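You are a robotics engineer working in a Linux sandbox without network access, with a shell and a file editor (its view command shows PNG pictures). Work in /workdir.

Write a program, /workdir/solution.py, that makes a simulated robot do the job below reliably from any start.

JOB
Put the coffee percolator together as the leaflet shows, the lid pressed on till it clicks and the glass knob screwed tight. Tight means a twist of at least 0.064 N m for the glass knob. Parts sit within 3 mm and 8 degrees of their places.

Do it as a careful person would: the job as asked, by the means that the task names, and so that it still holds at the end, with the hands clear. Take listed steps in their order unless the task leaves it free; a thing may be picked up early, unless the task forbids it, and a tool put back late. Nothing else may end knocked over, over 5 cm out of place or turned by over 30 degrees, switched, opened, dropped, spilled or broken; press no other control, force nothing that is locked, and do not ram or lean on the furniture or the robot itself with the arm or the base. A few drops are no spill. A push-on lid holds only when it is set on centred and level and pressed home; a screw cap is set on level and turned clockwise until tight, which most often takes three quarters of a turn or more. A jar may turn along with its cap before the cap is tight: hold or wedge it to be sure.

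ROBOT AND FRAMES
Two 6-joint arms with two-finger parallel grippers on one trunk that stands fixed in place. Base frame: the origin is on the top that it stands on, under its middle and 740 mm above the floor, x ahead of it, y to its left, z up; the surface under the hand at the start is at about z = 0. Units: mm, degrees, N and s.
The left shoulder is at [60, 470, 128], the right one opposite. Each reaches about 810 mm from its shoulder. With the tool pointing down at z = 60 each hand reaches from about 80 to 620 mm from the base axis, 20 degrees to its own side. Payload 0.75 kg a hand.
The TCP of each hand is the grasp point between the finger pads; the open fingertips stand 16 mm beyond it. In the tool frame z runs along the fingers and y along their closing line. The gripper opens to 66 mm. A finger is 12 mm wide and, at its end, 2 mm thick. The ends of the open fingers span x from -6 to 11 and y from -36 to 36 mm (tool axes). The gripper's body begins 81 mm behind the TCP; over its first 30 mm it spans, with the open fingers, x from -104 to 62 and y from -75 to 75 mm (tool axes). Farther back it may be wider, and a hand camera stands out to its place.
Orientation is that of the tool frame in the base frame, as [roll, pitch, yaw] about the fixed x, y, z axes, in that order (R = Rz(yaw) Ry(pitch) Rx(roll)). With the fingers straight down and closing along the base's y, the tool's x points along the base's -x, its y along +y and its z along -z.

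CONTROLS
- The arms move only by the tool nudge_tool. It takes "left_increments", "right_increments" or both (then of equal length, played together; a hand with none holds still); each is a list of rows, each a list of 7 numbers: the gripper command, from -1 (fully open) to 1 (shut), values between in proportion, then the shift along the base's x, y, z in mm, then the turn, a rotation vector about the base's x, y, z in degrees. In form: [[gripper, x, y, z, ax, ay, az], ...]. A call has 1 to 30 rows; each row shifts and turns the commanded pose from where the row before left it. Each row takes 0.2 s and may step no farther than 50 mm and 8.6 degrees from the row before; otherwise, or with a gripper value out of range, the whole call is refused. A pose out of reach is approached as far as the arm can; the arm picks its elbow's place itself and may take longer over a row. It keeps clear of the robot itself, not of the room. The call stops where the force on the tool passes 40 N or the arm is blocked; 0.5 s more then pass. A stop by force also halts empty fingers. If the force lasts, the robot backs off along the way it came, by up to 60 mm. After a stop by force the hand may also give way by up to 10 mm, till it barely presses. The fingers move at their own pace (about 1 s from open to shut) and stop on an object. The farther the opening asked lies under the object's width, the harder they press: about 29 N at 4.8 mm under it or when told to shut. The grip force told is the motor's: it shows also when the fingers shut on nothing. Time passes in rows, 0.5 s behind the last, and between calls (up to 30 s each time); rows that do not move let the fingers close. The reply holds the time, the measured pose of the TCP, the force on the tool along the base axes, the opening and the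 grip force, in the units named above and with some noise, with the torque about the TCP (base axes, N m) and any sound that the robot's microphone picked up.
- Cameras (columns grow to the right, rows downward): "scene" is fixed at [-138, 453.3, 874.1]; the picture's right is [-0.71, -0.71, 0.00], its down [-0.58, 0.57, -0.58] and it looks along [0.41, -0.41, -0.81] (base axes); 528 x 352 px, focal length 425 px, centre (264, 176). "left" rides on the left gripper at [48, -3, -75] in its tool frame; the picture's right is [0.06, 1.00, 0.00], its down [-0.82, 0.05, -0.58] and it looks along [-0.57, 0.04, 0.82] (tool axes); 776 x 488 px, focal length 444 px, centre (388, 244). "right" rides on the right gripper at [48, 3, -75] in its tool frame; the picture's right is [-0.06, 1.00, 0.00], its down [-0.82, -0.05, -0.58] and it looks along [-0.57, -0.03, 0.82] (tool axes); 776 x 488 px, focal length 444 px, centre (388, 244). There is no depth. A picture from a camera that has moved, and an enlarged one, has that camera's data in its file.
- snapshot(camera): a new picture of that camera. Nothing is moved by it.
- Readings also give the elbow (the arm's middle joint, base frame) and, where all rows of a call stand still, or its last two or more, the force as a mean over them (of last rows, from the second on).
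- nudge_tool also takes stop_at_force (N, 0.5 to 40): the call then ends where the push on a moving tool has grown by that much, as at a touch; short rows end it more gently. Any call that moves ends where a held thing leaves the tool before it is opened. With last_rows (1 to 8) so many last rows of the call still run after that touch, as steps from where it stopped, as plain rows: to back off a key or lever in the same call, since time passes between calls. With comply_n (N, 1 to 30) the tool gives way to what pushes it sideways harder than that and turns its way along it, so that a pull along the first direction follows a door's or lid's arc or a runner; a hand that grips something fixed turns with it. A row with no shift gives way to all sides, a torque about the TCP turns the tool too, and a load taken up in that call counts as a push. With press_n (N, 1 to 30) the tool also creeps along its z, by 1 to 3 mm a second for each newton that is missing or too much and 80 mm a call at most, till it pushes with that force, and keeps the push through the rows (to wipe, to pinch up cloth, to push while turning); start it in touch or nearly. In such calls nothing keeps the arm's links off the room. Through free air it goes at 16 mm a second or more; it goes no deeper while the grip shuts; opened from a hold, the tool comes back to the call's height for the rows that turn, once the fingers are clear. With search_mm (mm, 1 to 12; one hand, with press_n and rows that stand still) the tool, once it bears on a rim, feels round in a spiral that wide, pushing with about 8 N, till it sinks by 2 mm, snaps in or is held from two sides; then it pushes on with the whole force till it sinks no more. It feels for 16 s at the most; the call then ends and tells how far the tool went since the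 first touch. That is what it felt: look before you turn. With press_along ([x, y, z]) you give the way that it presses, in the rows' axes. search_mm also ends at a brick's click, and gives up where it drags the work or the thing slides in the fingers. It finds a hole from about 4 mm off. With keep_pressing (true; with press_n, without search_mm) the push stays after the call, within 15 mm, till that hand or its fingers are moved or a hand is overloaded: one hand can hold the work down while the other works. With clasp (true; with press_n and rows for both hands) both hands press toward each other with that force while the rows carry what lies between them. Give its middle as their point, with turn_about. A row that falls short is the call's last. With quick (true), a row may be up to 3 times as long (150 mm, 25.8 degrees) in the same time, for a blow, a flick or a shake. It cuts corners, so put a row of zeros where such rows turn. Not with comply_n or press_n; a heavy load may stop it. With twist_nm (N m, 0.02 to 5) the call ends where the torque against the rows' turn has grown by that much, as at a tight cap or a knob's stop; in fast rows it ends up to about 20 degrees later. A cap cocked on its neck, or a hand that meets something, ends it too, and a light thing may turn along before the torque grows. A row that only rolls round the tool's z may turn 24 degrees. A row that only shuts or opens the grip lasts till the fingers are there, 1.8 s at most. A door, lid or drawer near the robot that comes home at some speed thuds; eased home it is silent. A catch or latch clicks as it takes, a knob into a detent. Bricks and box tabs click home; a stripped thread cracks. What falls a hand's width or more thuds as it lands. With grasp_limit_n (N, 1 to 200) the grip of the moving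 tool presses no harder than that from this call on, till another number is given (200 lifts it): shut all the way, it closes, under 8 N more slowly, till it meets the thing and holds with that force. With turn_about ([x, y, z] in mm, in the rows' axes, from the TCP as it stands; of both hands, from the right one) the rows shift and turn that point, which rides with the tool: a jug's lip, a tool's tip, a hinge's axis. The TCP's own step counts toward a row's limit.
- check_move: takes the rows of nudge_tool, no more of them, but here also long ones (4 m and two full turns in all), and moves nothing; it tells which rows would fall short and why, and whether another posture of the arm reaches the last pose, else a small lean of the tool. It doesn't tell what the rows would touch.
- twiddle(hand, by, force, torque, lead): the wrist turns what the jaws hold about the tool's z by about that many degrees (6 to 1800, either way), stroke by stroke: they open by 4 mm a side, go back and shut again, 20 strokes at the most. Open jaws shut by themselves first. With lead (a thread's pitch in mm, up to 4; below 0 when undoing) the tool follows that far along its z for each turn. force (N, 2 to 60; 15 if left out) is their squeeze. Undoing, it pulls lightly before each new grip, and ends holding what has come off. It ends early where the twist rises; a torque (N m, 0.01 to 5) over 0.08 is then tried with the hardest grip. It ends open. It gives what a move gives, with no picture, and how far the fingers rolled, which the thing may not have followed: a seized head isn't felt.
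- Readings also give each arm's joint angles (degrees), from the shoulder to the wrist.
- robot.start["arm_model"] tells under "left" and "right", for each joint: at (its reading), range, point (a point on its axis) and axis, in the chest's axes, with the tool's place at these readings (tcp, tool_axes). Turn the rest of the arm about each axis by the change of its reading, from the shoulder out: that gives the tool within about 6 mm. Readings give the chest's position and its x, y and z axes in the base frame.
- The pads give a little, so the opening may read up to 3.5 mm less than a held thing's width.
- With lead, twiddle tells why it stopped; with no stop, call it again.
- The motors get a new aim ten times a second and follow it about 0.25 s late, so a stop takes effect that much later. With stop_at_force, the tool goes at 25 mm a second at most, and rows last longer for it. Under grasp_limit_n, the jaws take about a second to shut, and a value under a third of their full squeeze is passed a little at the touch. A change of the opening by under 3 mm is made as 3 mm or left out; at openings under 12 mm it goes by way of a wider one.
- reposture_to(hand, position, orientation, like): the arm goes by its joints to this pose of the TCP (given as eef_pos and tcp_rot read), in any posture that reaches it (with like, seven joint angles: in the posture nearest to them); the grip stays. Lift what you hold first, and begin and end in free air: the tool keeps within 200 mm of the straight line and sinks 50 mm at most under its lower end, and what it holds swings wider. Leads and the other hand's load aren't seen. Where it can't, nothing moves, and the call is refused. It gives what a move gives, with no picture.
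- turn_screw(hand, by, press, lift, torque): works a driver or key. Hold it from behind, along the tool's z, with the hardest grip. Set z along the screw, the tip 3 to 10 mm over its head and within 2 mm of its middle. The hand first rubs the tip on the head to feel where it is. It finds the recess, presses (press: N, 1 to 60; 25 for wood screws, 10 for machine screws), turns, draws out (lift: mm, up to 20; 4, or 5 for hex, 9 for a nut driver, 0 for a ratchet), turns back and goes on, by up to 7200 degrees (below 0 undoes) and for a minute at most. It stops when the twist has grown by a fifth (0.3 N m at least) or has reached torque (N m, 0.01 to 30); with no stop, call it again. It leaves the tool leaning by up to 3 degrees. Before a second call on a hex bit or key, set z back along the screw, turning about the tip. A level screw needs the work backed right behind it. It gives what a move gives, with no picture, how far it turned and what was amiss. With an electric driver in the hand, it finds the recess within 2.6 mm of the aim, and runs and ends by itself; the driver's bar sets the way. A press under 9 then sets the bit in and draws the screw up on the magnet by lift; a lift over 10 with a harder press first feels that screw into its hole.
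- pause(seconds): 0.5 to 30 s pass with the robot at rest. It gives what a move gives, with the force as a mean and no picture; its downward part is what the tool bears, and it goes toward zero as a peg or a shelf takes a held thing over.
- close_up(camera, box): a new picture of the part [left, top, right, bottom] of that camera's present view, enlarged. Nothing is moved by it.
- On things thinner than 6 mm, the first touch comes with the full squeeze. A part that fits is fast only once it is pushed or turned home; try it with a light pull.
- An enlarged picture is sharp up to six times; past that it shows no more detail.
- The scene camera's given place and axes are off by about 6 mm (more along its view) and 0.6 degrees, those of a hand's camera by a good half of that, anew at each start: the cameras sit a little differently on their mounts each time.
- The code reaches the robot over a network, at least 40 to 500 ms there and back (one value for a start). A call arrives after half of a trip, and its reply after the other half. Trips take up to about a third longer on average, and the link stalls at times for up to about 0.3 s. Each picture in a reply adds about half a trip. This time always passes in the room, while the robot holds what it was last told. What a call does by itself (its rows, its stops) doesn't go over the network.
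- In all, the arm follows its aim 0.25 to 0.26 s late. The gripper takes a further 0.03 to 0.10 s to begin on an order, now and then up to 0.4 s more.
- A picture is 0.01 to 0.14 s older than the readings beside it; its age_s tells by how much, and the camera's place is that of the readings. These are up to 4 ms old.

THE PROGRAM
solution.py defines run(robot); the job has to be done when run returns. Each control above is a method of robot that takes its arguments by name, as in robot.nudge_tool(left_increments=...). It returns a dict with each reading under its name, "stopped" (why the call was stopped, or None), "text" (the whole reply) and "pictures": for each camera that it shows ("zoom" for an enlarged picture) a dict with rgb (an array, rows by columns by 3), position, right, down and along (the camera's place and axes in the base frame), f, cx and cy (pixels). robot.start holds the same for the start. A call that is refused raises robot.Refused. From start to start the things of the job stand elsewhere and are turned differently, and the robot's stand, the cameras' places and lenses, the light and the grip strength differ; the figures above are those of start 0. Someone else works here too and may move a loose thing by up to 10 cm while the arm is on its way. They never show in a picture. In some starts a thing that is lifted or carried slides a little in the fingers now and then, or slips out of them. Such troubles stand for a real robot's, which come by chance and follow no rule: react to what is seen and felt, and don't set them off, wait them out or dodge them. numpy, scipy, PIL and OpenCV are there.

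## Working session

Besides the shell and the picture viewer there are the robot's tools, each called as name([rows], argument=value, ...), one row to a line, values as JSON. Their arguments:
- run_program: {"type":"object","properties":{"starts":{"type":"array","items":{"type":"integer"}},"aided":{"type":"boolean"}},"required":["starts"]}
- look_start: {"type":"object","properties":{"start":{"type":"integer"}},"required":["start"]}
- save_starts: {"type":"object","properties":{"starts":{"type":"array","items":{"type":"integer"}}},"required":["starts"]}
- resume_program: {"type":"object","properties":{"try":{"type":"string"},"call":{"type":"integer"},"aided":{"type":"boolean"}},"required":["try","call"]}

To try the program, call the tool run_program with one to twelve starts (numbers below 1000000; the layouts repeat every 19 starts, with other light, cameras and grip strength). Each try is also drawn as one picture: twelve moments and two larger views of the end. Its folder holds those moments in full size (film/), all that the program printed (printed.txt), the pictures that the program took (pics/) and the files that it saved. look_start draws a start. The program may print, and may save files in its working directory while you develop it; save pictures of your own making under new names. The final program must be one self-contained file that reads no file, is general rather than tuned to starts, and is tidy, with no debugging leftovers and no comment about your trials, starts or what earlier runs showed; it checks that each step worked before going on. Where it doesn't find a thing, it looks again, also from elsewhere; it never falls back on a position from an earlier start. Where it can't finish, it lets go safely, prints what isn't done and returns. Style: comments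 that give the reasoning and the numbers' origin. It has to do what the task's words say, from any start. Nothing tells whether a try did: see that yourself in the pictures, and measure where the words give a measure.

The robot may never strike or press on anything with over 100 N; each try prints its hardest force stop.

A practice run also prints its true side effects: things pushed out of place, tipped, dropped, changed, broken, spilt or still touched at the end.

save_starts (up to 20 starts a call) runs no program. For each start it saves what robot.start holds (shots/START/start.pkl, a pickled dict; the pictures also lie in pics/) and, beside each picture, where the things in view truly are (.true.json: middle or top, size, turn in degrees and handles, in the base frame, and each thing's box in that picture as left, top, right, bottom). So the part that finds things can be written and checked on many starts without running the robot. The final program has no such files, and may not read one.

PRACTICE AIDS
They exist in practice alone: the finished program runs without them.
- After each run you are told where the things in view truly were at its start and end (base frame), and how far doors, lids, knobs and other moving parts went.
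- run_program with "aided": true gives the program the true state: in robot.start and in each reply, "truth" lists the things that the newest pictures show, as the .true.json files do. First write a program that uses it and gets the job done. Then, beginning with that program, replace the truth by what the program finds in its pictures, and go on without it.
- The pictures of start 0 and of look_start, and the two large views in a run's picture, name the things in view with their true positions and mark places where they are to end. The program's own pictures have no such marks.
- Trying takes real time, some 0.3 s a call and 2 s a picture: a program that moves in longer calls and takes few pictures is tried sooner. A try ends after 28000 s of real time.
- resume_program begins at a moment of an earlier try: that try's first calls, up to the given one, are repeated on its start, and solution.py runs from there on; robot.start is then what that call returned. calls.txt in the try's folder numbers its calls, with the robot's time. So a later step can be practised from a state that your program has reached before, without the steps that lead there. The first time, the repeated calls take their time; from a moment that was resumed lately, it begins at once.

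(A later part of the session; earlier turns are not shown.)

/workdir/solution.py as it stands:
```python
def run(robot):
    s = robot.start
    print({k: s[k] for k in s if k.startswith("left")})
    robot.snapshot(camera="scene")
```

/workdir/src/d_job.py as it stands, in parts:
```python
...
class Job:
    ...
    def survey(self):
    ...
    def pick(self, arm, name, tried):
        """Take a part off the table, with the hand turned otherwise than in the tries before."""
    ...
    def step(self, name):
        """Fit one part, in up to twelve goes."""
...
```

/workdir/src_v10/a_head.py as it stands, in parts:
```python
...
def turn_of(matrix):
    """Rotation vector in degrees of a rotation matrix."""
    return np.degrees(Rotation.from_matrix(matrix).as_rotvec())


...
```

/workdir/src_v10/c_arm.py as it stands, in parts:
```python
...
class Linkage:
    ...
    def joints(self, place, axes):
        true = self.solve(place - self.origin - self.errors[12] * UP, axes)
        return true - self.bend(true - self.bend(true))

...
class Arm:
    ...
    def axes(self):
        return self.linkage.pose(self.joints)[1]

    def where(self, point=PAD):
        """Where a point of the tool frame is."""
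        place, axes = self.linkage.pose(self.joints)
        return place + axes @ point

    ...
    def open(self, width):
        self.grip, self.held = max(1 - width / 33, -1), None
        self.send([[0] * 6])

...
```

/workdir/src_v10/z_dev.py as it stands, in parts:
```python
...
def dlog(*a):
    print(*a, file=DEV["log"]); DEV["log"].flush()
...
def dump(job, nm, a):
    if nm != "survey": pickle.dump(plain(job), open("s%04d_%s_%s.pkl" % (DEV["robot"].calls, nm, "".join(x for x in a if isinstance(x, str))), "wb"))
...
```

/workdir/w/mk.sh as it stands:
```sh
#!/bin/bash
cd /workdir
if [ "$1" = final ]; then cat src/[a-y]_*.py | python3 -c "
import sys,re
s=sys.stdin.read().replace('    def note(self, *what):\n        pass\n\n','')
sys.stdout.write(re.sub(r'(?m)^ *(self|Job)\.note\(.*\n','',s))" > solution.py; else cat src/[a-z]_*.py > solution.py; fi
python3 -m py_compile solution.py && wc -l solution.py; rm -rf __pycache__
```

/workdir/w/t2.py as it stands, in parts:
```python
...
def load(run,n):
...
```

resume_program(try="047_start112", call=184)

```text
start 112: the program ran to its end; ended at 486 s after 1 calls; force stops 0; side effects: perc stem is still touched; picture: runs/048_start112/film.png
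truly, at the start (base frame, mm): percolator pot middle [255.0, 7.0, 68.0], turned -55.0 degrees; pump stem middle [333.0, 214.0, 73.0], turned -98.0 degrees; coil spring middle [159.0, 247.0, 13.0], turned -35.0 degrees; coffee basket middle [189.0, -199.0, 26.0], turned -90.0 degrees; mesh filter middle [187.0, 318.0, 13.0], turned -98.0 degrees; water spreader middle [296.0, 308.0, 15.0], turned -98.0 degrees; percolator lid middle [324.0, -233.0, 21.0], turned -90.0 degrees; glass knob middle [179.0, -306.0, 21.0], turned -162.0 degrees; percolator leaflet middle [529.0, -25.0, 133.0], turned -86.0 degrees; pump tray middle [256.0, 276.0, 7.0], turned -98.0 degrees; basket tray middle [262.0, -232.0, 6.0], turned -90.0 degrees
truly, at the end (base frame, mm): percolator pot middle [178.0, 57.0, 68.0], turned -55.0 degrees; pump stem middle [356.0, 281.0, 235.0], turned -22.0 degrees; coil spring middle [159.0, 247.0, 13.0], turned -35.0 degrees; coffee basket middle [189.0, -199.0, 26.0], turned -90.0 degrees; mesh filter middle [187.0, 318.0, 13.0], turned -98.0 degrees; water spreader middle [296.0, 308.0, 15.0], turned -98.0 degrees; percolator lid middle [324.0, -233.0, 21.0], turned -90.0 degrees; glass knob middle [179.0, -306.0, 21.0], turned -162.0 degrees; pump tray middle [256.0, 276.0, 7.0], turned -98.0 degrees; basket tray middle [262.0, -232.0, 6.0], turned -90.0 degrees; percolator leaflet middle [529.0, -25.0, 133.0], turned -86.0 degrees
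{'left_eef_pos': [349.4, 289.9, 237.7], 'left_tcp_rot': [173.8, 26.4, 124.6], 'left_wrist_force': [2.8, -2.7, 1.3], 'left_torque': [-0.01, -0.04, 0.06], 'left_gripper_width': 6.5, 'left_grip_force': 32.8, 'left_joint angles': [28.4, -20.2, 0.0, 113.0, 6.9, 61.0, -27.6], 'left_elbow': [18.1, 492.9, 430.1], "left joints allow a turn about the tool's z of": [140.0, -200.0]}
```

resume_program(try="047_start115", call=146)

```text
start 115: the program ran to its end; ended at 347 s after 1 calls; force stops 0; side effects: none; picture: runs/049_start115/film.png
truly, at the start (base frame, mm): percolator pot middle [229.0, -33.0, 68.0], turned -33.0 degrees; pump stem middle [339.0, 175.0, 73.0], turned -85.0 degrees; coil spring middle [162.0, 127.0, 13.0], turned -2.0 degrees; coffee basket middle [172.0, -238.0, 26.0], turned -90.0 degrees; mesh filter middle [156.0, 250.0, 13.0], turned -158.0 degrees; water spreader middle [281.0, 258.0, 15.0], turned -85.0 degrees; percolator lid middle [319.0, -235.0, 21.0], turned 47.0 degrees; glass knob middle [180.0, -389.0, 16.0], turned -99.0 degrees; percolator leaflet middle [523.0, -54.0, 133.0], turned -92.0 degrees; pump tray middle [250.0, 217.0, 7.0], turned -85.0 degrees; basket tray middle [245.0, -270.0, 6.0], turned -90.0 degrees
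truly, at the end (base frame, mm): percolator pot middle [229.0, -33.0, 68.0], turned -33.0 degrees; pump stem middle [222.0, -28.0, 72.0], turned -111.0 degrees; coffee basket middle [172.0, -238.0, 26.0], turned -90.0 degrees; mesh filter middle [156.0, 250.0, 13.0], turned -158.0 degrees; water spreader middle [281.0, 258.0, 15.0], turned -85.0 degrees; percolator lid middle [319.0, -235.0, 21.0], turned 47.0 degrees; glass knob middle [180.0, -389.0, 16.0], turned -99.0 degrees; pump tray middle [250.0, 217.0, 7.0], turned -85.0 degrees; basket tray middle [245.0, -270.0, 6.0], turned -90.0 degrees; percolator leaflet middle [523.0, -54.0, 133.0], turned -92.0 degrees
{'left_eef_pos': [164.4, 136.9, 22.7], 'left_tcp_rot': [-179.5, -27.5, -86.7], 'left_wrist_force': [-0.7, 2.7, 0.2], 'left_mean force': [-1.52, 2.14, 0.2], 'left_torque': [0.03, -0.02, 0.01], 'left_gripper_width': 28.8, 'left_grip_force': 0.0, 'left_joint angles': [68.0, 0.8, 0.0, 138.3, 29.6, 16.4, 134.8], 'left_elbow': [84.3, 411.0, 427.0]}
```

resume_program(try="047_start112", call=181)

```text
start 112: the program ran to its end; ended at 468 s after 1 calls; force stops 0; side effects: perc stem is still touched; picture: runs/050_start112/film.png
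truly, at the start (base frame, mm): percolator pot middle [255.0, 7.0, 68.0], turned -55.0 degrees; pump stem middle [333.0, 214.0, 73.0], turned -98.0 degrees; coil spring middle [159.0, 247.0, 13.0], turned -35.0 degrees; coffee basket middle [189.0, -199.0, 26.0], turned -90.0 degrees; mesh filter middle [187.0, 318.0, 13.0], turned -98.0 degrees; water spreader middle [296.0, 308.0, 15.0], turned -98.0 degrees; percolator lid middle [324.0, -233.0, 21.0], turned -90.0 degrees; glass knob middle [179.0, -306.0, 21.0], turned -162.0 degrees; percolator leaflet middle [529.0, -25.0, 133.0], turned -86.0 degrees; pump tray middle [256.0, 276.0, 7.0], turned -98.0 degrees; basket tray middle [262.0, -232.0, 6.0], turned -90.0 degrees
truly, at the end (base frame, mm): percolator pot middle [178.0, 57.0, 68.0], turned -55.0 degrees; pump stem middle [357.0, 115.0, 17.0], turned 174.0 degrees; coil spring middle [159.0, 247.0, 13.0], turned -35.0 degrees; coffee basket middle [189.0, -199.0, 26.0], turned -90.0 degrees; mesh filter middle [187.0, 318.0, 13.0], turned -98.0 degrees; water spreader middle [296.0, 308.0, 15.0], turned -98.0 degrees; percolator lid middle [324.0, -233.0, 21.0], turned -90.0 degrees; glass knob middle [179.0, -306.0, 21.0], turned -162.0 degrees; pump tray middle [256.0, 276.0, 7.0], turned -98.0 degrees; percolator leaflet middle [529.0, -25.0, 133.0], turned -86.0 degrees; basket tray middle [262.0, -232.0, 6.0], turned -90.0 degrees
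{'left_eef_pos': [360.0, 108.0, 28.0], 'left_tcp_rot': [178.4, -26.0, -71.0], 'left_wrist_force': [-1.0, 1.2, 2.7], 'left_mean force': [-0.93, 1.23, 1.89], 'left_torque': [0.02, 0.0, -0.06], 'left_gripper_width': 6.5, 'left_grip_force': 32.4, 'left_joint angles': [45.1, 19.2, 0.0, 108.7, 24.6, 31.4, 134.8], 'left_elbow': [169.0, 360.0, 392.0], "left joints allow a turn about the tool's z of": [310.0, -40.0]}
```

resume_program(try="047_start112", call=182)

```text
start 112: the program ran to its end; ended at 473 s after 1 calls; force stops 0; side effects: perc stem is still touched; picture: runs/051_start112/film.png
truly, at the start (base frame, mm): percolator pot middle [255.0, 7.0, 68.0], turned -55.0 degrees; pump stem middle [333.0, 214.0, 73.0], turned -98.0 degrees; coil spring middle [159.0, 247.0, 13.0], turned -35.0 degrees; coffee basket middle [189.0, -199.0, 26.0], turned -90.0 degrees; mesh filter middle [187.0, 318.0, 13.0], turned -98.0 degrees; water spreader middle [296.0, 308.0, 15.0], turned -98.0 degrees; percolator lid middle [324.0, -233.0, 21.0], turned -90.0 degrees; glass knob middle [179.0, -306.0, 21.0], turned -162.0 degrees; percolator leaflet middle [529.0, -25.0, 133.0], turned -86.0 degrees; pump tray middle [256.0, 276.0, 7.0], turned -98.0 degrees; basket tray middle [262.0, -232.0, 6.0], turned -90.0 degrees
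truly, at the end (base frame, mm): percolator pot middle [178.0, 57.0, 68.0], turned -55.0 degrees; pump stem middle [356.0, 111.0, 224.0], turned 174.0 degrees; coil spring middle [159.0, 247.0, 13.0], turned -35.0 degrees; coffee basket middle [189.0, -199.0, 26.0], turned -90.0 degrees; mesh filter middle [187.0, 318.0, 13.0], turned -98.0 degrees; water spreader middle [296.0, 308.0, 15.0], turned -98.0 degrees; percolator lid middle [324.0, -233.0, 21.0], turned -90.0 degrees; glass knob middle [179.0, -306.0, 21.0], turned -162.0 degrees; percolator leaflet middle [529.0, -25.0, 133.0], turned -86.0 degrees; basket tray middle [262.0, -232.0, 6.0], turned -90.0 degrees; pump tray middle [256.0, 276.0, 7.0], turned -98.0 degrees
{'left_eef_pos': [357.1, 104.0, 235.5], 'left_tcp_rot': [177.6, -26.5, -72.7], 'left_wrist_force': [0.9, -0.9, -1.9], 'left_torque': [-0.06, -0.04, 0.02], 'left_gripper_width': 6.5, 'left_grip_force': 32.8, 'left_joint angles': [45.0, 6.7, 0.0, 84.3, 15.5, 67.0, 148.3], 'left_elbow': [126.1, 403.9, 419.1], "left joints allow a turn about the tool's z of": [320.0, -20.0]}
```

View /workdir/runs/049_start115/film.png

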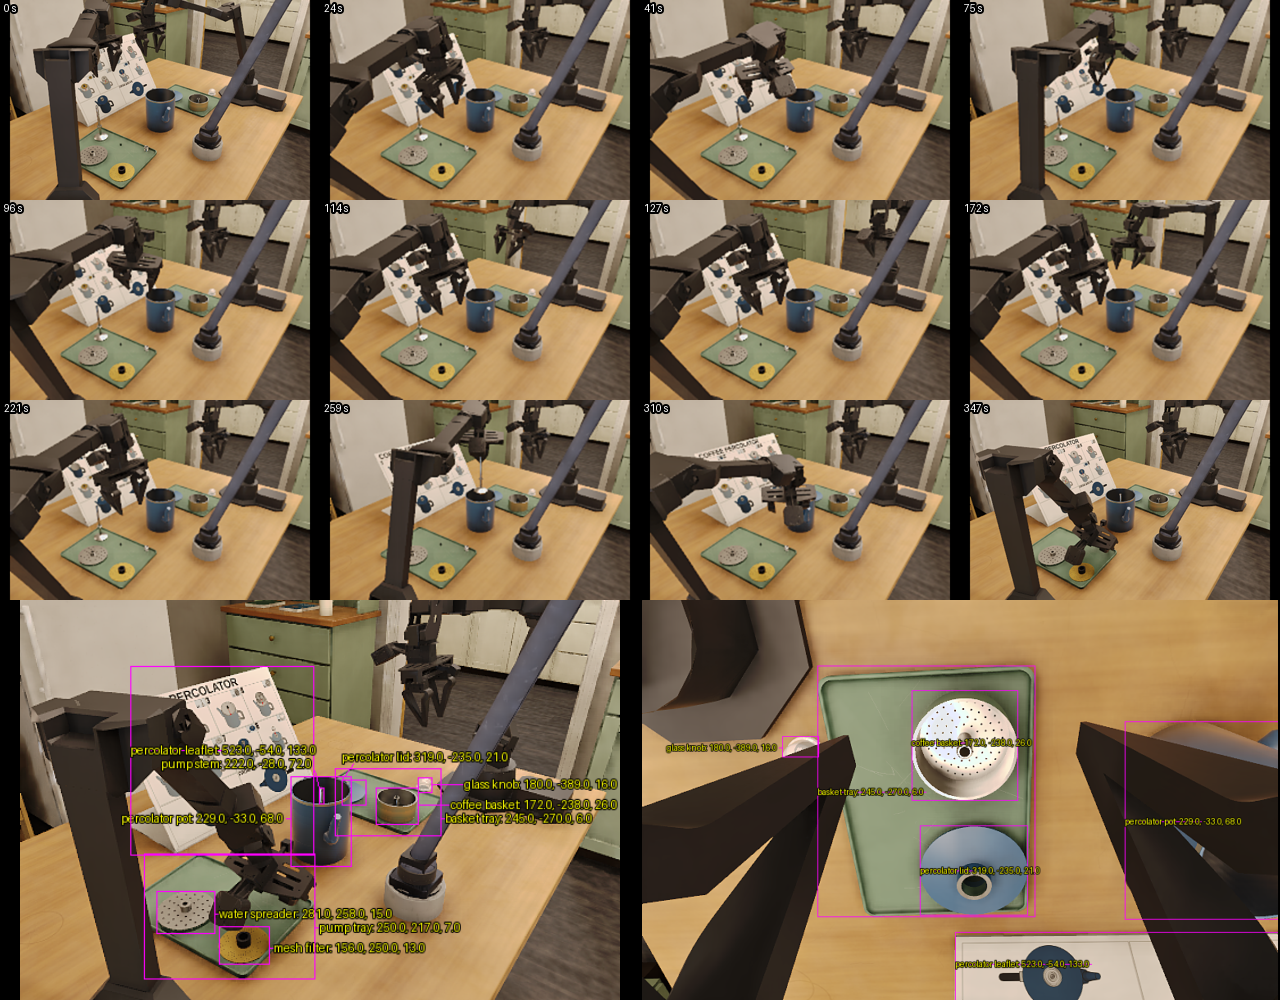

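resume_program(try="047_start112", call=175)

```text
start 112: the program ran to its end; ended at 457 s after 1 calls; force stops 0; side effects: none; picture: runs/052_start112/film.png
truly, at the start (base frame, mm): percolator pot middle [255.0, 7.0, 68.0], turned -55.0 degrees; pump stem middle [333.0, 214.0, 73.0], turned -98.0 degrees; coil spring middle [159.0, 247.0, 13.0], turned -35.0 degrees; coffee basket middle [189.0, -199.0, 26.0], turned -90.0 degrees; mesh filter middle [187.0, 318.0, 13.0], turned -98.0 degrees; water spreader middle [296.0, 308.0, 15.0], turned -98.0 degrees; percolator lid middle [324.0, -233.0, 21.0], turned -90.0 degrees; glass knob middle [179.0, -306.0, 21.0], turned -162.0 degrees; percolator leaflet middle [529.0, -25.0, 133.0], turned -86.0 degrees; pump tray middle [256.0, 276.0, 7.0], turned -98.0 degrees; basket tray middle [262.0, -232.0, 6.0], turned -90.0 degrees
truly, at the end (base frame, mm): percolator pot middle [178.0, 57.0, 68.0], turned -55.0 degrees; pump stem middle [355.0, 115.0, 17.0], turned 172.0 degrees; coil spring middle [159.0, 247.0, 13.0], turned -35.0 degrees; coffee basket middle [189.0, -199.0, 26.0], turned -90.0 degrees; mesh filter middle [187.0, 318.0, 13.0], turned -98.0 degrees; water spreader middle [296.0, 308.0, 15.0], turned -98.0 degrees; percolator lid middle [324.0, -233.0, 21.0], turned -90.0 degrees; glass knob middle [179.0, -306.0, 21.0], turned -162.0 degrees; percolator leaflet middle [529.0, -25.0, 133.0], turned -86.0 degrees; basket tray middle [262.0, -232.0, 6.0], turned -90.0 degrees; pump tray middle [256.0, 276.0, 7.0], turned -98.0 degrees
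{'left_eef_pos': [356.7, 104.1, 231.7], 'left_tcp_rot': [177.7, -24.9, -72.6], 'left_wrist_force': [3.7, -4.2, 1.8], 'left_torque': [0.01, 0.04, -0.03], 'left_gripper_width': 33.5, 'left_grip_force': 0.2, 'left_joint angles': [45.4, 7.4, 0.0, 83.6, 14.2, 68.1, 149.5], 'left_elbow': [129.1, 399.9, 418.1], "left joints allow a turn about the tool's z of": [320.0, -20.0]}
```

resume_program(try="047_start112", call=176)

```text
start 112: the program ran to its end; ended at 462 s after 1 calls; force stops 0; side effects: none; picture: runs/053_start112/film.png
truly, at the start (base frame, mm): percolator pot middle [255.0, 7.0, 68.0], turned -55.0 degrees; pump stem middle [333.0, 214.0, 73.0], turned -98.0 degrees; coil spring middle [159.0, 247.0, 13.0], turned -35.0 degrees; coffee basket middle [189.0, -199.0, 26.0], turned -90.0 degrees; mesh filter middle [187.0, 318.0, 13.0], turned -98.0 degrees; water spreader middle [296.0, 308.0, 15.0], turned -98.0 degrees; percolator lid middle [324.0, -233.0, 21.0], turned -90.0 degrees; glass knob middle [179.0, -306.0, 21.0], turned -162.0 degrees; percolator leaflet middle [529.0, -25.0, 133.0], turned -86.0 degrees; pump tray middle [256.0, 276.0, 7.0], turned -98.0 degrees; basket tray middle [262.0, -232.0, 6.0], turned -90.0 degrees
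truly, at the end (base frame, mm): percolator pot middle [178.0, 57.0, 68.0], turned -55.0 degrees; pump stem middle [355.0, 115.0, 17.0], turned 172.0 degrees; coil spring middle [159.0, 247.0, 13.0], turned -35.0 degrees; coffee basket middle [189.0, -199.0, 26.0], turned -90.0 degrees; mesh filter middle [187.0, 318.0, 13.0], turned -98.0 degrees; water spreader middle [296.0, 308.0, 15.0], turned -98.0 degrees; percolator lid middle [324.0, -233.0, 21.0], turned -90.0 degrees; glass knob middle [179.0, -306.0, 21.0], turned -162.0 degrees; pump tray middle [256.0, 276.0, 7.0], turned -98.0 degrees; percolator leaflet middle [529.0, -25.0, 133.0], turned -86.0 degrees; basket tray middle [262.0, -232.0, 6.0], turned -90.0 degrees
{'left_eef_pos': [360.2, 113.3, 59.5], 'left_tcp_rot': [179.1, -25.5, -71.6], 'left_wrist_force': [0.4, -1.2, 2.1], 'left_torque': [0.04, 0.05, 0.02], 'left_gripper_width': 33.5, 'left_grip_force': 0.2, 'left_joint angles': [44.8, 15.3, 0.0, 107.4, 20.6, 36.4, 138.5], 'left_elbow': [157.1, 373.9, 402.1], "left joints allow a turn about the tool's z of": [310.0, -30.0]}
```

```bash
cd /workdir; for n in 201 204 207; do python3 -c "import json;print(json.load(open('runs/047_start112/pics/${n}_zoom.json'))['position'])"; done; cat > w/settle.txt <<'E'
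_go = Arm.go
def go(self, goal, axes=None, point=PAD, *a, **k):
    q = self.joints; m0 = goal - self.where(point); ax = self.axes if axes is None else axes; t0 = turn_of(ax @ self.axes.T) @ ax
    _go(self, goal, axes, point, *a, **k)
    dlog("        go", m0, t0, "->", goal - self.where(point), turn_of(ax @ self.axes.T) @ ax, "dq", self.joints - q, "q", self.joints, "bias", self.bias)
Arm.go = go
E
w/mk.sh; cat w/settle.txt >> solution.py; cat >> solution.py <<'E'
def _run(robot):
    job = Job(robot); job.survey(); job.step("stem"); job.pick(job.arms[0], "spring", [])
E
```

```text
[437.2, 152.9, 278.2]
[288.5, 173.4, 274.7]
[298.8, 23.5, 284.4]
1645 solution.py
```

run_program(starts=[115,134,96,109])

```text
start 115: the program ran to its end; ended at 389 s after 166 calls; force stops 0; side effects: perc spring is still touched; picture: runs/054_start115/film.png
truly, at the start (base frame, mm): percolator pot middle [229.0, -33.0, 68.0], turned -33.0 degrees; pump stem middle [339.0, 175.0, 73.0], turned -85.0 degrees; coil spring middle [162.0, 127.0, 13.0], turned -2.0 degrees; coffee basket middle [172.0, -238.0, 26.0], turned -90.0 degrees; mesh filter middle [156.0, 250.0, 13.0], turned -158.0 degrees; water spreader middle [281.0, 258.0, 15.0], turned -85.0 degrees; percolator lid middle [319.0, -235.0, 21.0], turned 47.0 degrees; glass knob middle [180.0, -389.0, 16.0], turned -99.0 degrees; percolator leaflet middle [523.0, -54.0, 133.0], turned -92.0 degrees; pump tray middle [250.0, 217.0, 7.0], turned -85.0 degrees; basket tray middle [245.0, -270.0, 6.0], turned -90.0 degrees
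truly, at the end (base frame, mm): percolator pot middle [229.0, -33.0, 68.0], turned -33.0 degrees; pump stem middle [223.0, -28.0, 72.0], turned -108.0 degrees; coil spring middle [152.0, 117.0, 163.0], turned -5.0 degrees; coffee basket middle [172.0, -238.0, 26.0], turned -90.0 degrees; mesh filter middle [156.0, 250.0, 13.0], turned -158.0 degrees; water spreader middle [281.0, 258.0, 15.0], turned -85.0 degrees; percolator lid middle [319.0, -235.0, 21.0], turned 47.0 degrees; glass knob middle [180.0, -389.0, 16.0], turned -99.0 degrees; pump tray middle [250.0, 217.0, 7.0], turned -85.0 degrees; basket tray middle [245.0, -270.0, 6.0], turned -90.0 degrees; percolator leaflet middle [523.0, -54.0, 133.0], turned -92.0 degrees
With the stem: the place for the stem is not where it was.

start 134: the program ran to its end; ended at 548 s after 213 calls; force stops 0; side effects: perc spring is still touched; picture: runs/054_start134/film.png
truly, at the start (base frame, mm): percolator pot middle [229.0, -33.0, 68.0], turned -33.0 degrees; pump stem middle [339.0, 175.0, 73.0], turned -85.0 degrees; coil spring middle [162.0, 127.0, 13.0], turned -2.0 degrees; coffee basket middle [172.0, -238.0, 26.0], turned -90.0 degrees; mesh filter middle [156.0, 250.0, 13.0], turned -158.0 degrees; water spreader middle [281.0, 258.0, 15.0], turned -85.0 degrees; percolator lid middle [319.0, -235.0, 21.0], turned 47.0 degrees; glass knob middle [180.0, -389.0, 16.0], turned -99.0 degrees; pump tray middle [250.0, 217.0, 7.0], turned -85.0 degrees; percolator leaflet middle [523.0, -54.0, 133.0], turned -92.0 degrees; basket tray middle [245.0, -270.0, 6.0], turned -90.0 degrees
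truly, at the end (base frame, mm): percolator pot middle [229.0, -33.0, 68.0], turned -33.0 degrees; pump stem middle [223.0, -29.0, 72.0], turned 132.0 degrees; coil spring middle [154.0, 120.0, 167.0], turned -5.0 degrees; coffee basket middle [172.0, -238.0, 26.0], turned -90.0 degrees; mesh filter middle [156.0, 250.0, 13.0], turned -158.0 degrees; water spreader middle [281.0, 258.0, 15.0], turned -85.0 degrees; percolator lid middle [319.0, -235.0, 21.0], turned 47.0 degrees; glass knob middle [180.0, -389.0, 16.0], turned -99.0 degrees; pump tray middle [250.0, 217.0, 7.0], turned -85.0 degrees; basket tray middle [245.0, -270.0, 6.0], turned -90.0 degrees; percolator leaflet middle [523.0, -54.0, 133.0], turned -92.0 degrees
With the stem: the left arm was stopped: stopped in row 5 (left hand): the held thing left the tool; the commanded pose is now the measured one.

start 96: the program ran to its end; ended at 347 s after 154 calls; force stops 0; side effects: none; picture: runs/054_start96/film.png
truly, at the start (base frame, mm): percolator pot middle [229.0, -33.0, 68.0], turned -33.0 degrees; pump stem middle [339.0, 175.0, 73.0], turned -85.0 degrees; coil spring middle [162.0, 127.0, 13.0], turned -2.0 degrees; coffee basket middle [172.0, -238.0, 26.0], turned -90.0 degrees; mesh filter middle [156.0, 250.0, 13.0], turned -158.0 degrees; water spreader middle [281.0, 258.0, 15.0], turned -85.0 degrees; percolator lid middle [319.0, -235.0, 21.0], turned 47.0 degrees; glass knob middle [180.0, -389.0, 16.0], turned -99.0 degrees; percolator leaflet middle [523.0, -54.0, 133.0], turned -92.0 degrees; pump tray middle [250.0, 217.0, 7.0], turned -85.0 degrees; basket tray middle [245.0, -270.0, 6.0], turned -90.0 degrees
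truly, at the end (base frame, mm): percolator pot middle [229.0, -33.0, 68.0], turned -33.0 degrees; pump stem middle [223.0, -30.0, 72.0], turned -110.0 degrees; coil spring middle [162.0, 127.0, 13.0], turned -2.0 degrees; coffee basket middle [172.0, -238.0, 26.0], turned -90.0 degrees; mesh filter middle [156.0, 250.0, 13.0], turned -158.0 degrees; water spreader middle [281.0, 258.0, 15.0], turned -85.0 degrees; percolator lid middle [319.0, -235.0, 21.0], turned 47.0 degrees; glass knob middle [180.0, -389.0, 16.0], turned -99.0 degrees; pump tray middle [250.0, 217.0, 7.0], turned -85.0 degrees; basket tray middle [245.0, -270.0, 6.0], turned -90.0 degrees; percolator leaflet middle [523.0, -54.0, 133.0], turned -92.0 degrees
CRASH n.py", line 1122, in shut_on
    raise Trouble(f"the hand stays {miss:.0f} mm off the {name}")
<run_path>.Trouble: the hand stays 5 mm off the spring

start 109: the program ran to its end; ended at 311 s after 144 calls; force stops 0; side effects: perc spring is still touched; picture: runs/054_start109/film.png
truly, at the start (base frame, mm): percolator pot middle [210.0, -47.0, 68.0], turned -23.0 degrees; pump stem middle [283.0, 167.0, 73.0], turned -74.0 degrees; coil spring middle [119.0, 125.0, 13.0], turned -75.0 degrees; coffee basket middle [122.0, -238.0, 26.0], turned -90.0 degrees; mesh filter middle [92.0, 212.0, 13.0], turned 14.0 degrees; water spreader middle [211.0, 238.0, 15.0], turned -74.0 degrees; percolator lid middle [274.0, -252.0, 21.0], turned -10.0 degrees; glass knob middle [145.0, -332.0, 21.0], turned 11.0 degrees; percolator leaflet middle [466.0, -40.0, 133.0], turned -87.0 degrees; pump tray middle [188.0, 192.0, 7.0], turned -74.0 degrees; basket tray middle [195.0, -270.0, 6.0], turned -90.0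 degrees
truly, at the end (base frame, mm): percolator pot middle [210.0, -47.0, 68.0], turned -23.0 degrees; pump stem middle [204.0, -44.0, 72.0], turned -97.0 degrees; coil spring middle [126.0, 121.0, 165.0], turned -74.0 degrees; coffee basket middle [122.0, -238.0, 26.0], turned -90.0 degrees; mesh filter middle [92.0, 212.0, 13.0], turned 14.0 degrees; water spreader middle [211.0, 238.0, 15.0], turned -74.0 degrees; percolator lid middle [274.0, -252.0, 21.0], turned -10.0 degrees; glass knob middle [145.0, -332.0, 21.0], turned 11.0 degrees; pump tray middle [188.0, 192.0, 7.0], turned -74.0 degrees; basket tray middle [195.0, -270.0, 6.0], turned -90.0 degrees; percolator leaflet middle [466.0, -40.0, 133.0], turned -87.0 degrees
```

```bash
cd /workdir; w/mk.sh final; for d in runs/054_*; do echo $d; sed -n '/== pick spring/,$p' $d/log.txt | grep -v "pic \|>>" | cut -c1-290; done
```

```text
1509 solution.py
runs/054_start109
== pick spring call 119 t 273.9 194.7 cpu 57
    heading -120 33.98277788756725
        go [   9.07 -108.58  -80.14] [  54.78   -1.99 -152.6 ] -> [2.67 0.55 0.45] [-1.04 -0.36 -0.9 ] dq [-30.65  15.29   4.45  41.91 -25.41 159.47] q [-96.81  -5.21 111.57  29.87  71.48  95.19] bias [-0.07  0.78 -1.07 -0.96  2.65  1.  ]
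    sight spring (array([120.63, 126.58,   5.  ]), array([0.66, 1.55, 0.  ]), array([-0.,  0.]), 0.96) pad [116.81 124.38 164.55] w 66.0
    heading -120 38.9801914443795
        go [3.82 2.2  0.45] [-0.98 -0.46 -1.21] -> [ 0.59  0.54 -0.98] [-0.18 -0.14 -0.25] dq [ 0.85 -0.94  0.62 -0.49 -0.88  0.1 ] q [-96.1   -6.12 112.2   29.5   70.64  95.28] bias [-0.18  0.86 -1.23 -0.89  2.85  1.  ]
        go [   0.59    0.54 -119.98] [-0.18 -0.14 -0.25] -> [ 1.7  -3.26 -0.61] [-0.02  0.81  0.28] dq [  0.3   10.07  13.5    6.17 -20.54 -13.86] q [-95.8    3.95 125.7   35.67  50.1   81.42] bias [-0.12  0.5  -1.   -1.65  2.9   1.39]
    sight spring (array([121.47, 126.35,   5.  ]), array([ 0.84, -0.23, -0.  ]), array([-0.,  0.]), 0.98) pad [118.93 129.85  46.11] w 66.0
        go [  2.75  -2.83 -30.74] [0.27 0.8  0.11] -> [ 2.   -1.88  0.31] [0.25 0.77 0.1 ] dq [ 0.13  4.5   1.73  3.57 -5.05 -5.01] q [-95.65   8.51 127.57  39.4   44.59  76.42] bias [-0.08  0.33 -0.84 -2.09  2.71  1.64]
        edge [3, 4] [ 2.   -1.88  0.31] -> [ 1.61 -0.99 -0.01] dq [ 0.06 -0.04  0.03  0.26 -0.22  1.11]
        edge [3, 4] [ 1.61 -0.99 -0.01] -> [ 1.4  -0.75 -0.12] dq [-0.02  0.02  0.    0.18  0.01  0.63]
        go [ 1.4  -0.75 -0.12] [ 0.52  0.52 -1.94] -> [ 0.8  -0.61 -0.62] [ 0.13  0.07 -0.25] dq [-0.22  0.2  -0.23  0.45  0.59 -2.19] q [-95.83   8.69 127.37  40.29  44.97  75.97] bias [-0.12  0.25 -0.76 -2.58  2.66  2.52]
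    sight spring (array([121.59, 126.56,   5.  ]), array([0.13, 0.21, 0.  ]), array([-0.,  0.]), 0.93) pad [120.68 127.    15.62] w 29.0
        edge [3, 4] [ 0.91 -0.44 -0.61] -> [ 0.81 -0.54 -0.71] dq [ 0.02 -0.03  0.02 -0.    0.    0.02]
        edge [3, 4] [ 0.81 -0.54 -0.71] -> [ 1.01 -0.32 -0.62] dq [-0.02  0.    0.03  0.05 -0.1   0.11]
        edge [3, 4] [ 1.01 -0.32 -0.62] -> [ 0.2  -1.25 -0.9 ] dq [ 0.08 -0.06  0.01 -0.09  0.25  0.42]
        edge [1, 3, 4] [ 0.2  -1.25 -0.9 ] -> [ 0.21  0.43 -0.94] dq [ 0.04  0.05 -0.03  0.29 -0.39 -0.01]
        edge [1, 3, 4] [ 0.21  0.43 -0.94] -> [ 0.21  0.43 -0.94] dq [0. 0. 0. 0. 0. 0.]
        edge [1, 3, 4] [ 0.21  0.43 -0.94] -> [ 0.21  0.43 -0.94] dq [0. 0. 0. 0. 0. 0.]
    shut spring [ 0.21  0.43 -0.94]
        go [  0.   0. 150.] [0. 0. 0.] -> [-3.82  4.17 -2.29] [-0.2  -1.69  0.73] dq [ -0.22 -14.56 -15.27  -9.35  25.14  18.26] q [-96.07  -5.76 112.    31.52  70.22  94.49] bias [-0.12  0.51 -1.1  -1.58  2.7   1.55]
end cpu 58
runs/054_start115
== pick spring call 143 t 335.8 290.8 cpu 58
    heading -150 27.86984569548126
        go [  47.69 -107.65  -75.73] [  45.61    7.86 -130.94] -> [ 4.15  0.01 -0.58] [-0.86  0.37 -1.29] dq [-17.28   6.7   12.69  32.95 -41.51 195.97] q [-85.57 -13.59 119.54  23.44  55.19 127.87] bias [-0.24  0.48 -1.52 -0.88  3.43  1.1 ]
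    sight spring (array([164.01, 127.8 ,   5.01]), array([ 0.44, -0.11,  0.  ]), array([0., 0.]), 0.92) pad [159.44 127.91 165.59] w 66.0
    heading 165 22.47146099145608
        go [ 4.57 -0.11 -0.58] [-22.04   0.92  38.4 ] -> [-0.1  -2.04 -0.96] [-0.65  1.9  -0.07] dq [  17.04   -2.79    2.    -33.78   -5.62 -283.93] q [ -68.59  -16.34  121.5   -10.24   49.66 -156.16] bias [-0.97 -0.52 -0.83  2.61  2.56 -2.52]
        go [  -0.1    -2.04 -119.96] [-0.65  1.9  -0.07] -> [-5.09 -4.86 -1.3 ] [-1.55  0.49  0.66] dq [  0.91  11.16  15.3  -10.38 -27.08  12.37] q [ -67.68   -5.18  136.8   -20.63   22.58 -143.79] bias [-0.85 -0.99 -0.5   5.82  2.43 -5.09]
    sight spring (array([162.39, 126.95,   5.01]), array([-1.62, -0.85, -0.  ]), array([-0., -0.]), 0.93) pad [169.12 132.66  47.3 ] w 66.0
        go [ -7.16  -6.82 -31.2 ] [-1.8   0.49  0.57] -> [-5.43 -5.4   0.69] [-1.76  0.98  1.28] dq [-0.57  5.56  1.68 -6.9  -6.38  6.26] q [ -68.26    0.35  138.8   -27.23   15.78 -137.69] bias [-0.85 -0.99 -0.5   5.82  2.43 -5.09]
        go [-5.43 -5.4   0.69] [-1.76  0.98  1.28] -> [-0.59 -0.06  1.02] [-0.05 -0.07 -0.22] dq [ 0.14  0.69 -0.29 -7.84  0.26  9.22] q [ -68.11    1.04  138.5   -35.07   16.04 -128.47] bias [-0.8  -0.91 -0.46  5.43  2.3  -4.66]
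    sight spring (array([162.04, 126.7 ,   5.01]), array([-0.35, -0.25,  0.01]), array([0., 0.]), 0.89) pad [163.19 127.03  13.97] w 28.8
        edge [1, 3, 4] [-1.16 -0.33  1.04] -> [-1.51 -0.39 -1.19] dq [ 0.08 -0.45  0.09 -0.04  0.07 -0.83]
        edge [1, 3, 4] [-1.51 -0.39 -1.19] -> [-0.43  1.68 -0.45] dq [-0.13  0.34 -0.01 -2.24 -0.41  0.34]
        go [-0.43  1.68 -0.45] [-0.   -0.7   2.23] -> [-0.97  0.46  0.15] [-0.04  0.03  0.31] dq [ 0.03  0.06 -0.3   2.53  0.63 -0.52] q [ -68.19    1.01  138.23  -34.15   16.33 -130.01] bias [-0.74 -0.97 -0.51  5.52  2.1  -5.14]
        edge [3, 4] [-0.97  0.46  0.15] -> [-0.14  0.29  0.03] dq [-0.01 -0.08  0.13 -0.71  0.01  0.42]
    shut spring [-0.14  0.29  0.03]
        go [  0.   0. 150.] [0. 0. 0.] -> [8.81 8.97 0.3 ] [ 2.92 -1.14 -1.02] dq [ -0.04 -16.32 -16.31  18.13  30.78 -21.42] q [ -68.26  -15.37  122.01  -17.18   47.15 -150.58] bias [-0.74 -0.09 -0.93  2.11  1.84 -2.01]
end cpu 58
runs/054_start134
== pick spring call 192 t 489.3 224.7 cpu 62
    heading -150 33.722570064472386
        go [  48.79 -108.3   -75.29] [  43.17    6.65 -131.37] -> [ 2.6  -0.36 -0.69] [-0.84  0.1  -0.88] dq [-16.09   7.6   11.01  30.78 -40.01 198.54] q [-84.24 -12.76 117.97  20.98  56.71 130.17] bias [-0.33  0.49 -1.12 -0.17  2.88  0.52]
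    sight spring (array([163.59, 127.18,   5.01]), array([-0.77,  0.18,  0.  ]), array([ 0., -0.]), 0.95) pad [161.86 127.26 165.7 ] w 65.8
    heading 165 29.89231716594957
        go [ 1.73 -0.08 -0.69] [-20.51   0.54  39.71] -> [-1.02 -0.95 -0.3 ] [-0.75  1.29  0.07] dq [  15.15   -2.45    2.02  -29.99   -5.2  -287.68] q [ -69.08  -15.19  119.97   -9.02   51.5  -157.49] bias [-0.69 -0.26 -0.63  1.74  1.93 -1.24]
        go [  -1.02   -0.95 -119.3 ] [-0.75  1.29  0.07] -> [-2.85 -3.29 -1.21] [-1.15 -0.02  0.82] dq [  0.55  10.7   15.2   -8.51 -26.5    9.94] q [ -68.52   -4.49  135.17  -17.53   25.01 -147.56] bias [-0.71 -0.68 -0.17  3.53  1.53 -3.05]
    sight spring (array([162.89, 127.48,   5.02]), array([-0.7 ,  0.3 ,  0.01]), array([0., 0.]), 0.95) pad [166.44 130.47  47.22] w 65.8
        go [ -2.91  -3.53 -31.37] [-0.94  0.28  0.82] -> [-1.33 -3.6   0.93] [-0.72  0.86  0.37] dq [-0.28  5.26  1.89 -5.35 -6.17  6.08] q [ -68.81    0.89  137.    -22.94   19.13 -141.41] bias [-0.81 -0.76 -0.08  5.29  1.61 -4.54]
        go [-1.33 -3.6   0.93] [-0.72  0.86  0.37] -> [-0.28 -2.86  1.1 ] [-0.34  0.66  0.83] dq [ 0.06  0.1   0.01 -1.48  0.01  1.02] q [ -68.75    1.    137.01  -24.42   19.14 -140.39] bias [-0.84 -0.8   0.02  6.04  1.61 -5.33]
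        edge [3, 4] [-0.28 -2.86  1.1 ] -> [-0.91  0.08 -0.3 ] dq [-0.01  0.01  0.02 -1.61 -0.81 -0.72]
        go [-0.91  0.08 -0.3 ] [-0.46 -0.27  3.06] -> [ 0.06 -0.34  0.72] [-0.09 -0.05  0.91] dq [ 0.09  0.17 -0.04 -0.69  0.32  2.9 ] q [ -68.66    1.18  136.99  -26.72   18.65 -138.21] bias [-0.86 -0.79  0.07  6.13  1.42 -6.  ]
    sight spring (array([162.47, 127.01,   5.02]), array([-0.41, -0.47,  0.  ]), array([0., 0.]), 0.92) pad [162.72 127.82  14.3 ] w 28.8
    shut spring [-0.25 -0.81  0.72]
        go [  0.   0. 150.] [0. 0. 0.] -> [ 7.94  6.72 -4.75] [ 2.66 -1.27 -1.31] dq [  0.16 -16.51 -16.7   12.36  31.8  -15.08] q [ -68.19  -15.2   120.19  -14.94   50.72 -152.28] bias [-0.86 -0.51 -0.58  3.22  1.82 -3.17]
end cpu 63
runs/054_start96
== pick spring call 126 t 292.7 194.3 cpu 57
    heading -135 27.191255614725424
        go [  48.36 -107.52  -76.25] [  51.39    5.96 -144.52] -> [ 2.46  1.45 -2.95] [-1.16  0.03 -0.29] dq [-20.41  10.72   8.78  38.53 -33.92 176.28] q [-89.15  -9.44 115.36  29.36  62.93 107.28] bias [-0.08  0.66 -1.35 -1.16  2.97  0.81]
    sight spring (array([163.68, 127.16,   5.01]), array([-0.16, -0.15,  0.  ]), array([ 0., -0.]), 0.93) pad [161.38 125.86 167.95] w 66.0
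    heading 165 19.656661587248063
        go [ 2.3   1.31 -2.94] [-30.36   0.63  52.16] -> [-1.79 -1.87 -0.87] [-0.64  1.82  0.27] dq [  21.05   -7.16    6.7   -40.55  -14.35 -262.79] q [ -68.1   -16.6   122.06  -11.19   48.58 -155.52] bias [-0.95 -0.18 -0.62  2.96  2.05 -3.06]
        go [  -1.79   -1.87 -119.87] [-0.64  1.82  0.27] -> [-5.17 -3.44 -1.24] [-1.69  0.51  0.47] dq [  0.34  11.48  15.07 -11.04 -27.13  13.27] q [ -67.76   -5.12  137.13  -22.23   21.45 -142.25] bias [-1.   -0.55 -0.47  6.75  1.78 -6.23]
    sight spring (array([162.6 , 127.19,   5.02]), array([-1.08,  0.02,  0.01]), array([ 0., -0.]), 0.96) pad [168.85 130.6   47.25] w 66.0
        go [ -7.51  -3.21 -31.84] [-1.99  0.41  0.47] -> [-3.82 -3.41  0.28] [-1.47  0.58  1.17] dq [ -0.4    5.31   2.24 -11.07  -6.34  10.54] q [ -68.12    0.28  139.41  -32.99   14.72 -131.96] bias [-1.11 -0.72 -0.29  7.    1.34 -7.  ]
        go [-3.82 -3.41  0.28] [-1.47  0.58  1.17] -> [-2.61 -4.36  1.91] [-1.02  0.97  0.73] dq [ 0.09  0.23 -0.02 -0.5   0.45  1.04] q [ -68.03    0.51  139.38  -33.49   15.17 -130.92] bias [-1.15 -0.77 -0.15  7.    1.19 -7.  ]
        go [-2.61 -4.36  1.91] [-1.02  0.97  0.73] -> [-3.54 -2.55  1.02] [-0.77  0.97  0.47] dq [ 0.24  0.19 -0.52 -0.22  0.54  0.64] q [ -67.8     0.7   138.86  -33.71   15.72 -130.29] bias [-1.12 -0.77 -0.21  7.    1.25 -7.  ]
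        go [-3.54 -2.55  1.02] [-0.77  0.97  0.47] -> [-4.86 -4.49  2.24] [-1.27  1.18  0.82] dq [ 0.   -0.04  0.31  1.25 -0.46 -1.51] q [ -67.8     0.66  139.17  -32.47   15.25 -131.79] bias [-1.09 -0.77 -0.19  7.    1.18 -7.  ]
        go [-4.86 -4.49  2.24] [-1.27  1.18  0.82] -> [-3.55 -4.19  1.75] [-0.82  1.27  0.38] dq [ 0.03 -0.03 -0.16 -0.48  0.56  0.9 ] q [ -67.77    0.63  139.01  -32.95   15.81 -130.9 ] bias [-1.06 -0.78 -0.21  7.    1.24 -7.  ]
        go [-3.55 -4.19  1.75] [-0.82  1.27  0.38] -> [-4.1  -4.82  1.96] [-1.07  1.37  0.47] dq [-0.05 -0.05  0.07  0.89 -0.16 -0.98] q [ -67.82    0.58  139.09  -32.06   15.65 -131.88] bias [-1.05 -0.8  -0.21  7.    1.26 -7.  ]
        go [-4.1  -4.82  1.96] [-1.07  1.37  0.47] -> [-3.37 -3.78  2.24] [-0.92  1.17  0.38] dq [-0.08  0.15 -0.01 -1.1  -0.16  1.1 ] q [ -67.89    0.74  139.07  -33.15   15.49 -130.78] bias [-1.05 -0.79 -0.21  7.    1.26 -7.  ]
    sight spring (array([162.58, 126.71,   5.03]), array([-0.01, -0.48,  0.01]), array([0., 0.]), 0.9) pad [165.75 130.75  12.7 ] w 29.0
        go [-3.17 -4.04  2.33] [-0.82  1.07  0.56] -> [-1.73 -2.19  1.2 ] [-0.63  0.76  0.38] dq [-0.23 -0.03 -0.13 -0.73  0.01  0.65] q [ -68.08    0.74  138.96  -34.6    15.48 -129.58] bias [-1.07 -0.79 -0.21  7.    1.26 -7.  ]
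        edge [1, 3, 4] [-1.73 -2.19  1.2 ] -> [-3.08 -2.55  1.23] dq [-0.08 -0.02 -0.06  1.74 -0.16 -5.62]
        go [-3.08 -2.55  1.23] [-1.06  0.92  4.25] -> [-2.88 -2.41  2.01] [-0.76  0.86  1.17] dq [ 0.21  0.19  0.01 -1.54  0.06  4.77] q [ -67.96    0.91  138.92  -34.4    15.38 -130.43] bias [-1.07 -0.75 -0.23  7.    1.17 -7.  ]
        go [-2.88 -2.41  2.01] [-0.76  0.86  1.17] -> [-3.33 -2.99  0.29] [-1.08  0.67  0.64] dq [-0.05 -0.45  0.2   0.77 -0.18 -0.3 ] q [ -68.01    0.46  139.12  -33.63   15.2  -130.73] bias [-1.08 -0.87 -0.21  7.    1.1  -7.  ]
        go [-3.33 -2.99  0.29] [-1.08  0.67  0.64] -> [-3.09 -4.78  2.06] [-0.92  1.27  0.38] dq [ 0.07  0.16 -0.01  0.95  0.4  -0.56] q [ -67.94    0.63  139.11  -32.68   15.6  -131.29] bias [-1.08 -0.89 -0.18  7.    1.11 -7.  ]
        go [-3.09 -4.78  2.06] [-0.92  1.27  0.38] -> [-2.98 -3.43  1.82] [-0.87  0.97  0.64] dq [-0.02  0.11 -0.06 -1.06 -0.2   0.74] q [ -67.96    0.73  139.05  -33.74   15.4  -130.55] bias [-1.08 -0.9  -0.17  7.    1.08 -7.  ]
    shut spring [-2.98 -3.43  1.82]
!!  pick spring the hand stays 5 mm off the spring
Traceback (most recent call last):
  File "solution.py", line 1640, in run
    else: _run(DEV["robot"])
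          ~~~~^^^^^^^^^^^^^^
  File "solution.py", line 1653, in _run
    job = Job(robot); job.survey(); job.step("stem"); job.pick(job.arms[0], "spring", [])
                                                      ~~~~~~~~^^^^^^^^^^^^^^^^^^^^^^^^^^^
  File "solution.py", line 1583, in g
    try: return f(self, *a, **k)
                ~^^^^^^^^^^^^^^^
  File "solution.py", line 1173, in pick
    self.lying[name] = self.grasp(arm, name, thing, axes)
                       ~~~~~~~~~~^^^^^^^^^^^^^^^^^^^^^^^^
  File "solution.py", line 1140, in grasp
    self.shut_on(arm, name, thing.foot + part.hold * thing.axis, pad, 3.5)
    ~~~~~~~~~~~~^^^^^^^^^^^^^^^^^^^^^^^^^^^^^^^^^^^^^^^^^^^^^^^^^^^^^^^^^^
  File "solution.py", line 1122, in shut_on
    raise Trouble(f"the hand stays {miss:.0f} mm off the {name}")
<run_path>.Trouble: the hand stays 5 mm off the spring

end cpu 58
```

```bash
cd /workdir; cat > w/aimlog.txt <<'E'
AIMS = []
_learn = Arm.learn
def learn(self, moved, leads):
    AIMS.append(dict(side=self.side, aim=self.aim.copy(), joints=self.joints.copy(), moved=moved, leads=leads, bias=np.array(getattr(self, "bias", 0)), held=self.held is not None, call=DEV["robot"].calls))
    _learn(self, moved, leads)
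    pickle.dump((AIMS, {k: DEV["robot"].start[k] for k in ("arm_model", "chest position", "left_eef_pos", "right_eef_pos", "left_tcp_rot", "right_tcp_rot")}), open("aims.pkl", "wb"))
Arm.learn = learn
_forget = Arm.forget_aim
def forget_aim(self):
    AIMS.append(dict(side=self.side, forget=True)); _forget(self)
Arm.forget_aim = forget_aim
E
w/mk.sh; cat w/settle.txt w/aimlog.txt >> solution.py; cat >> solution.py <<'E'
def _run(robot):
    job = Job(robot); job.survey(); job.step("stem"); job.step("spring"); job.step("basket")
E
```

```text
1645 solution.py
```

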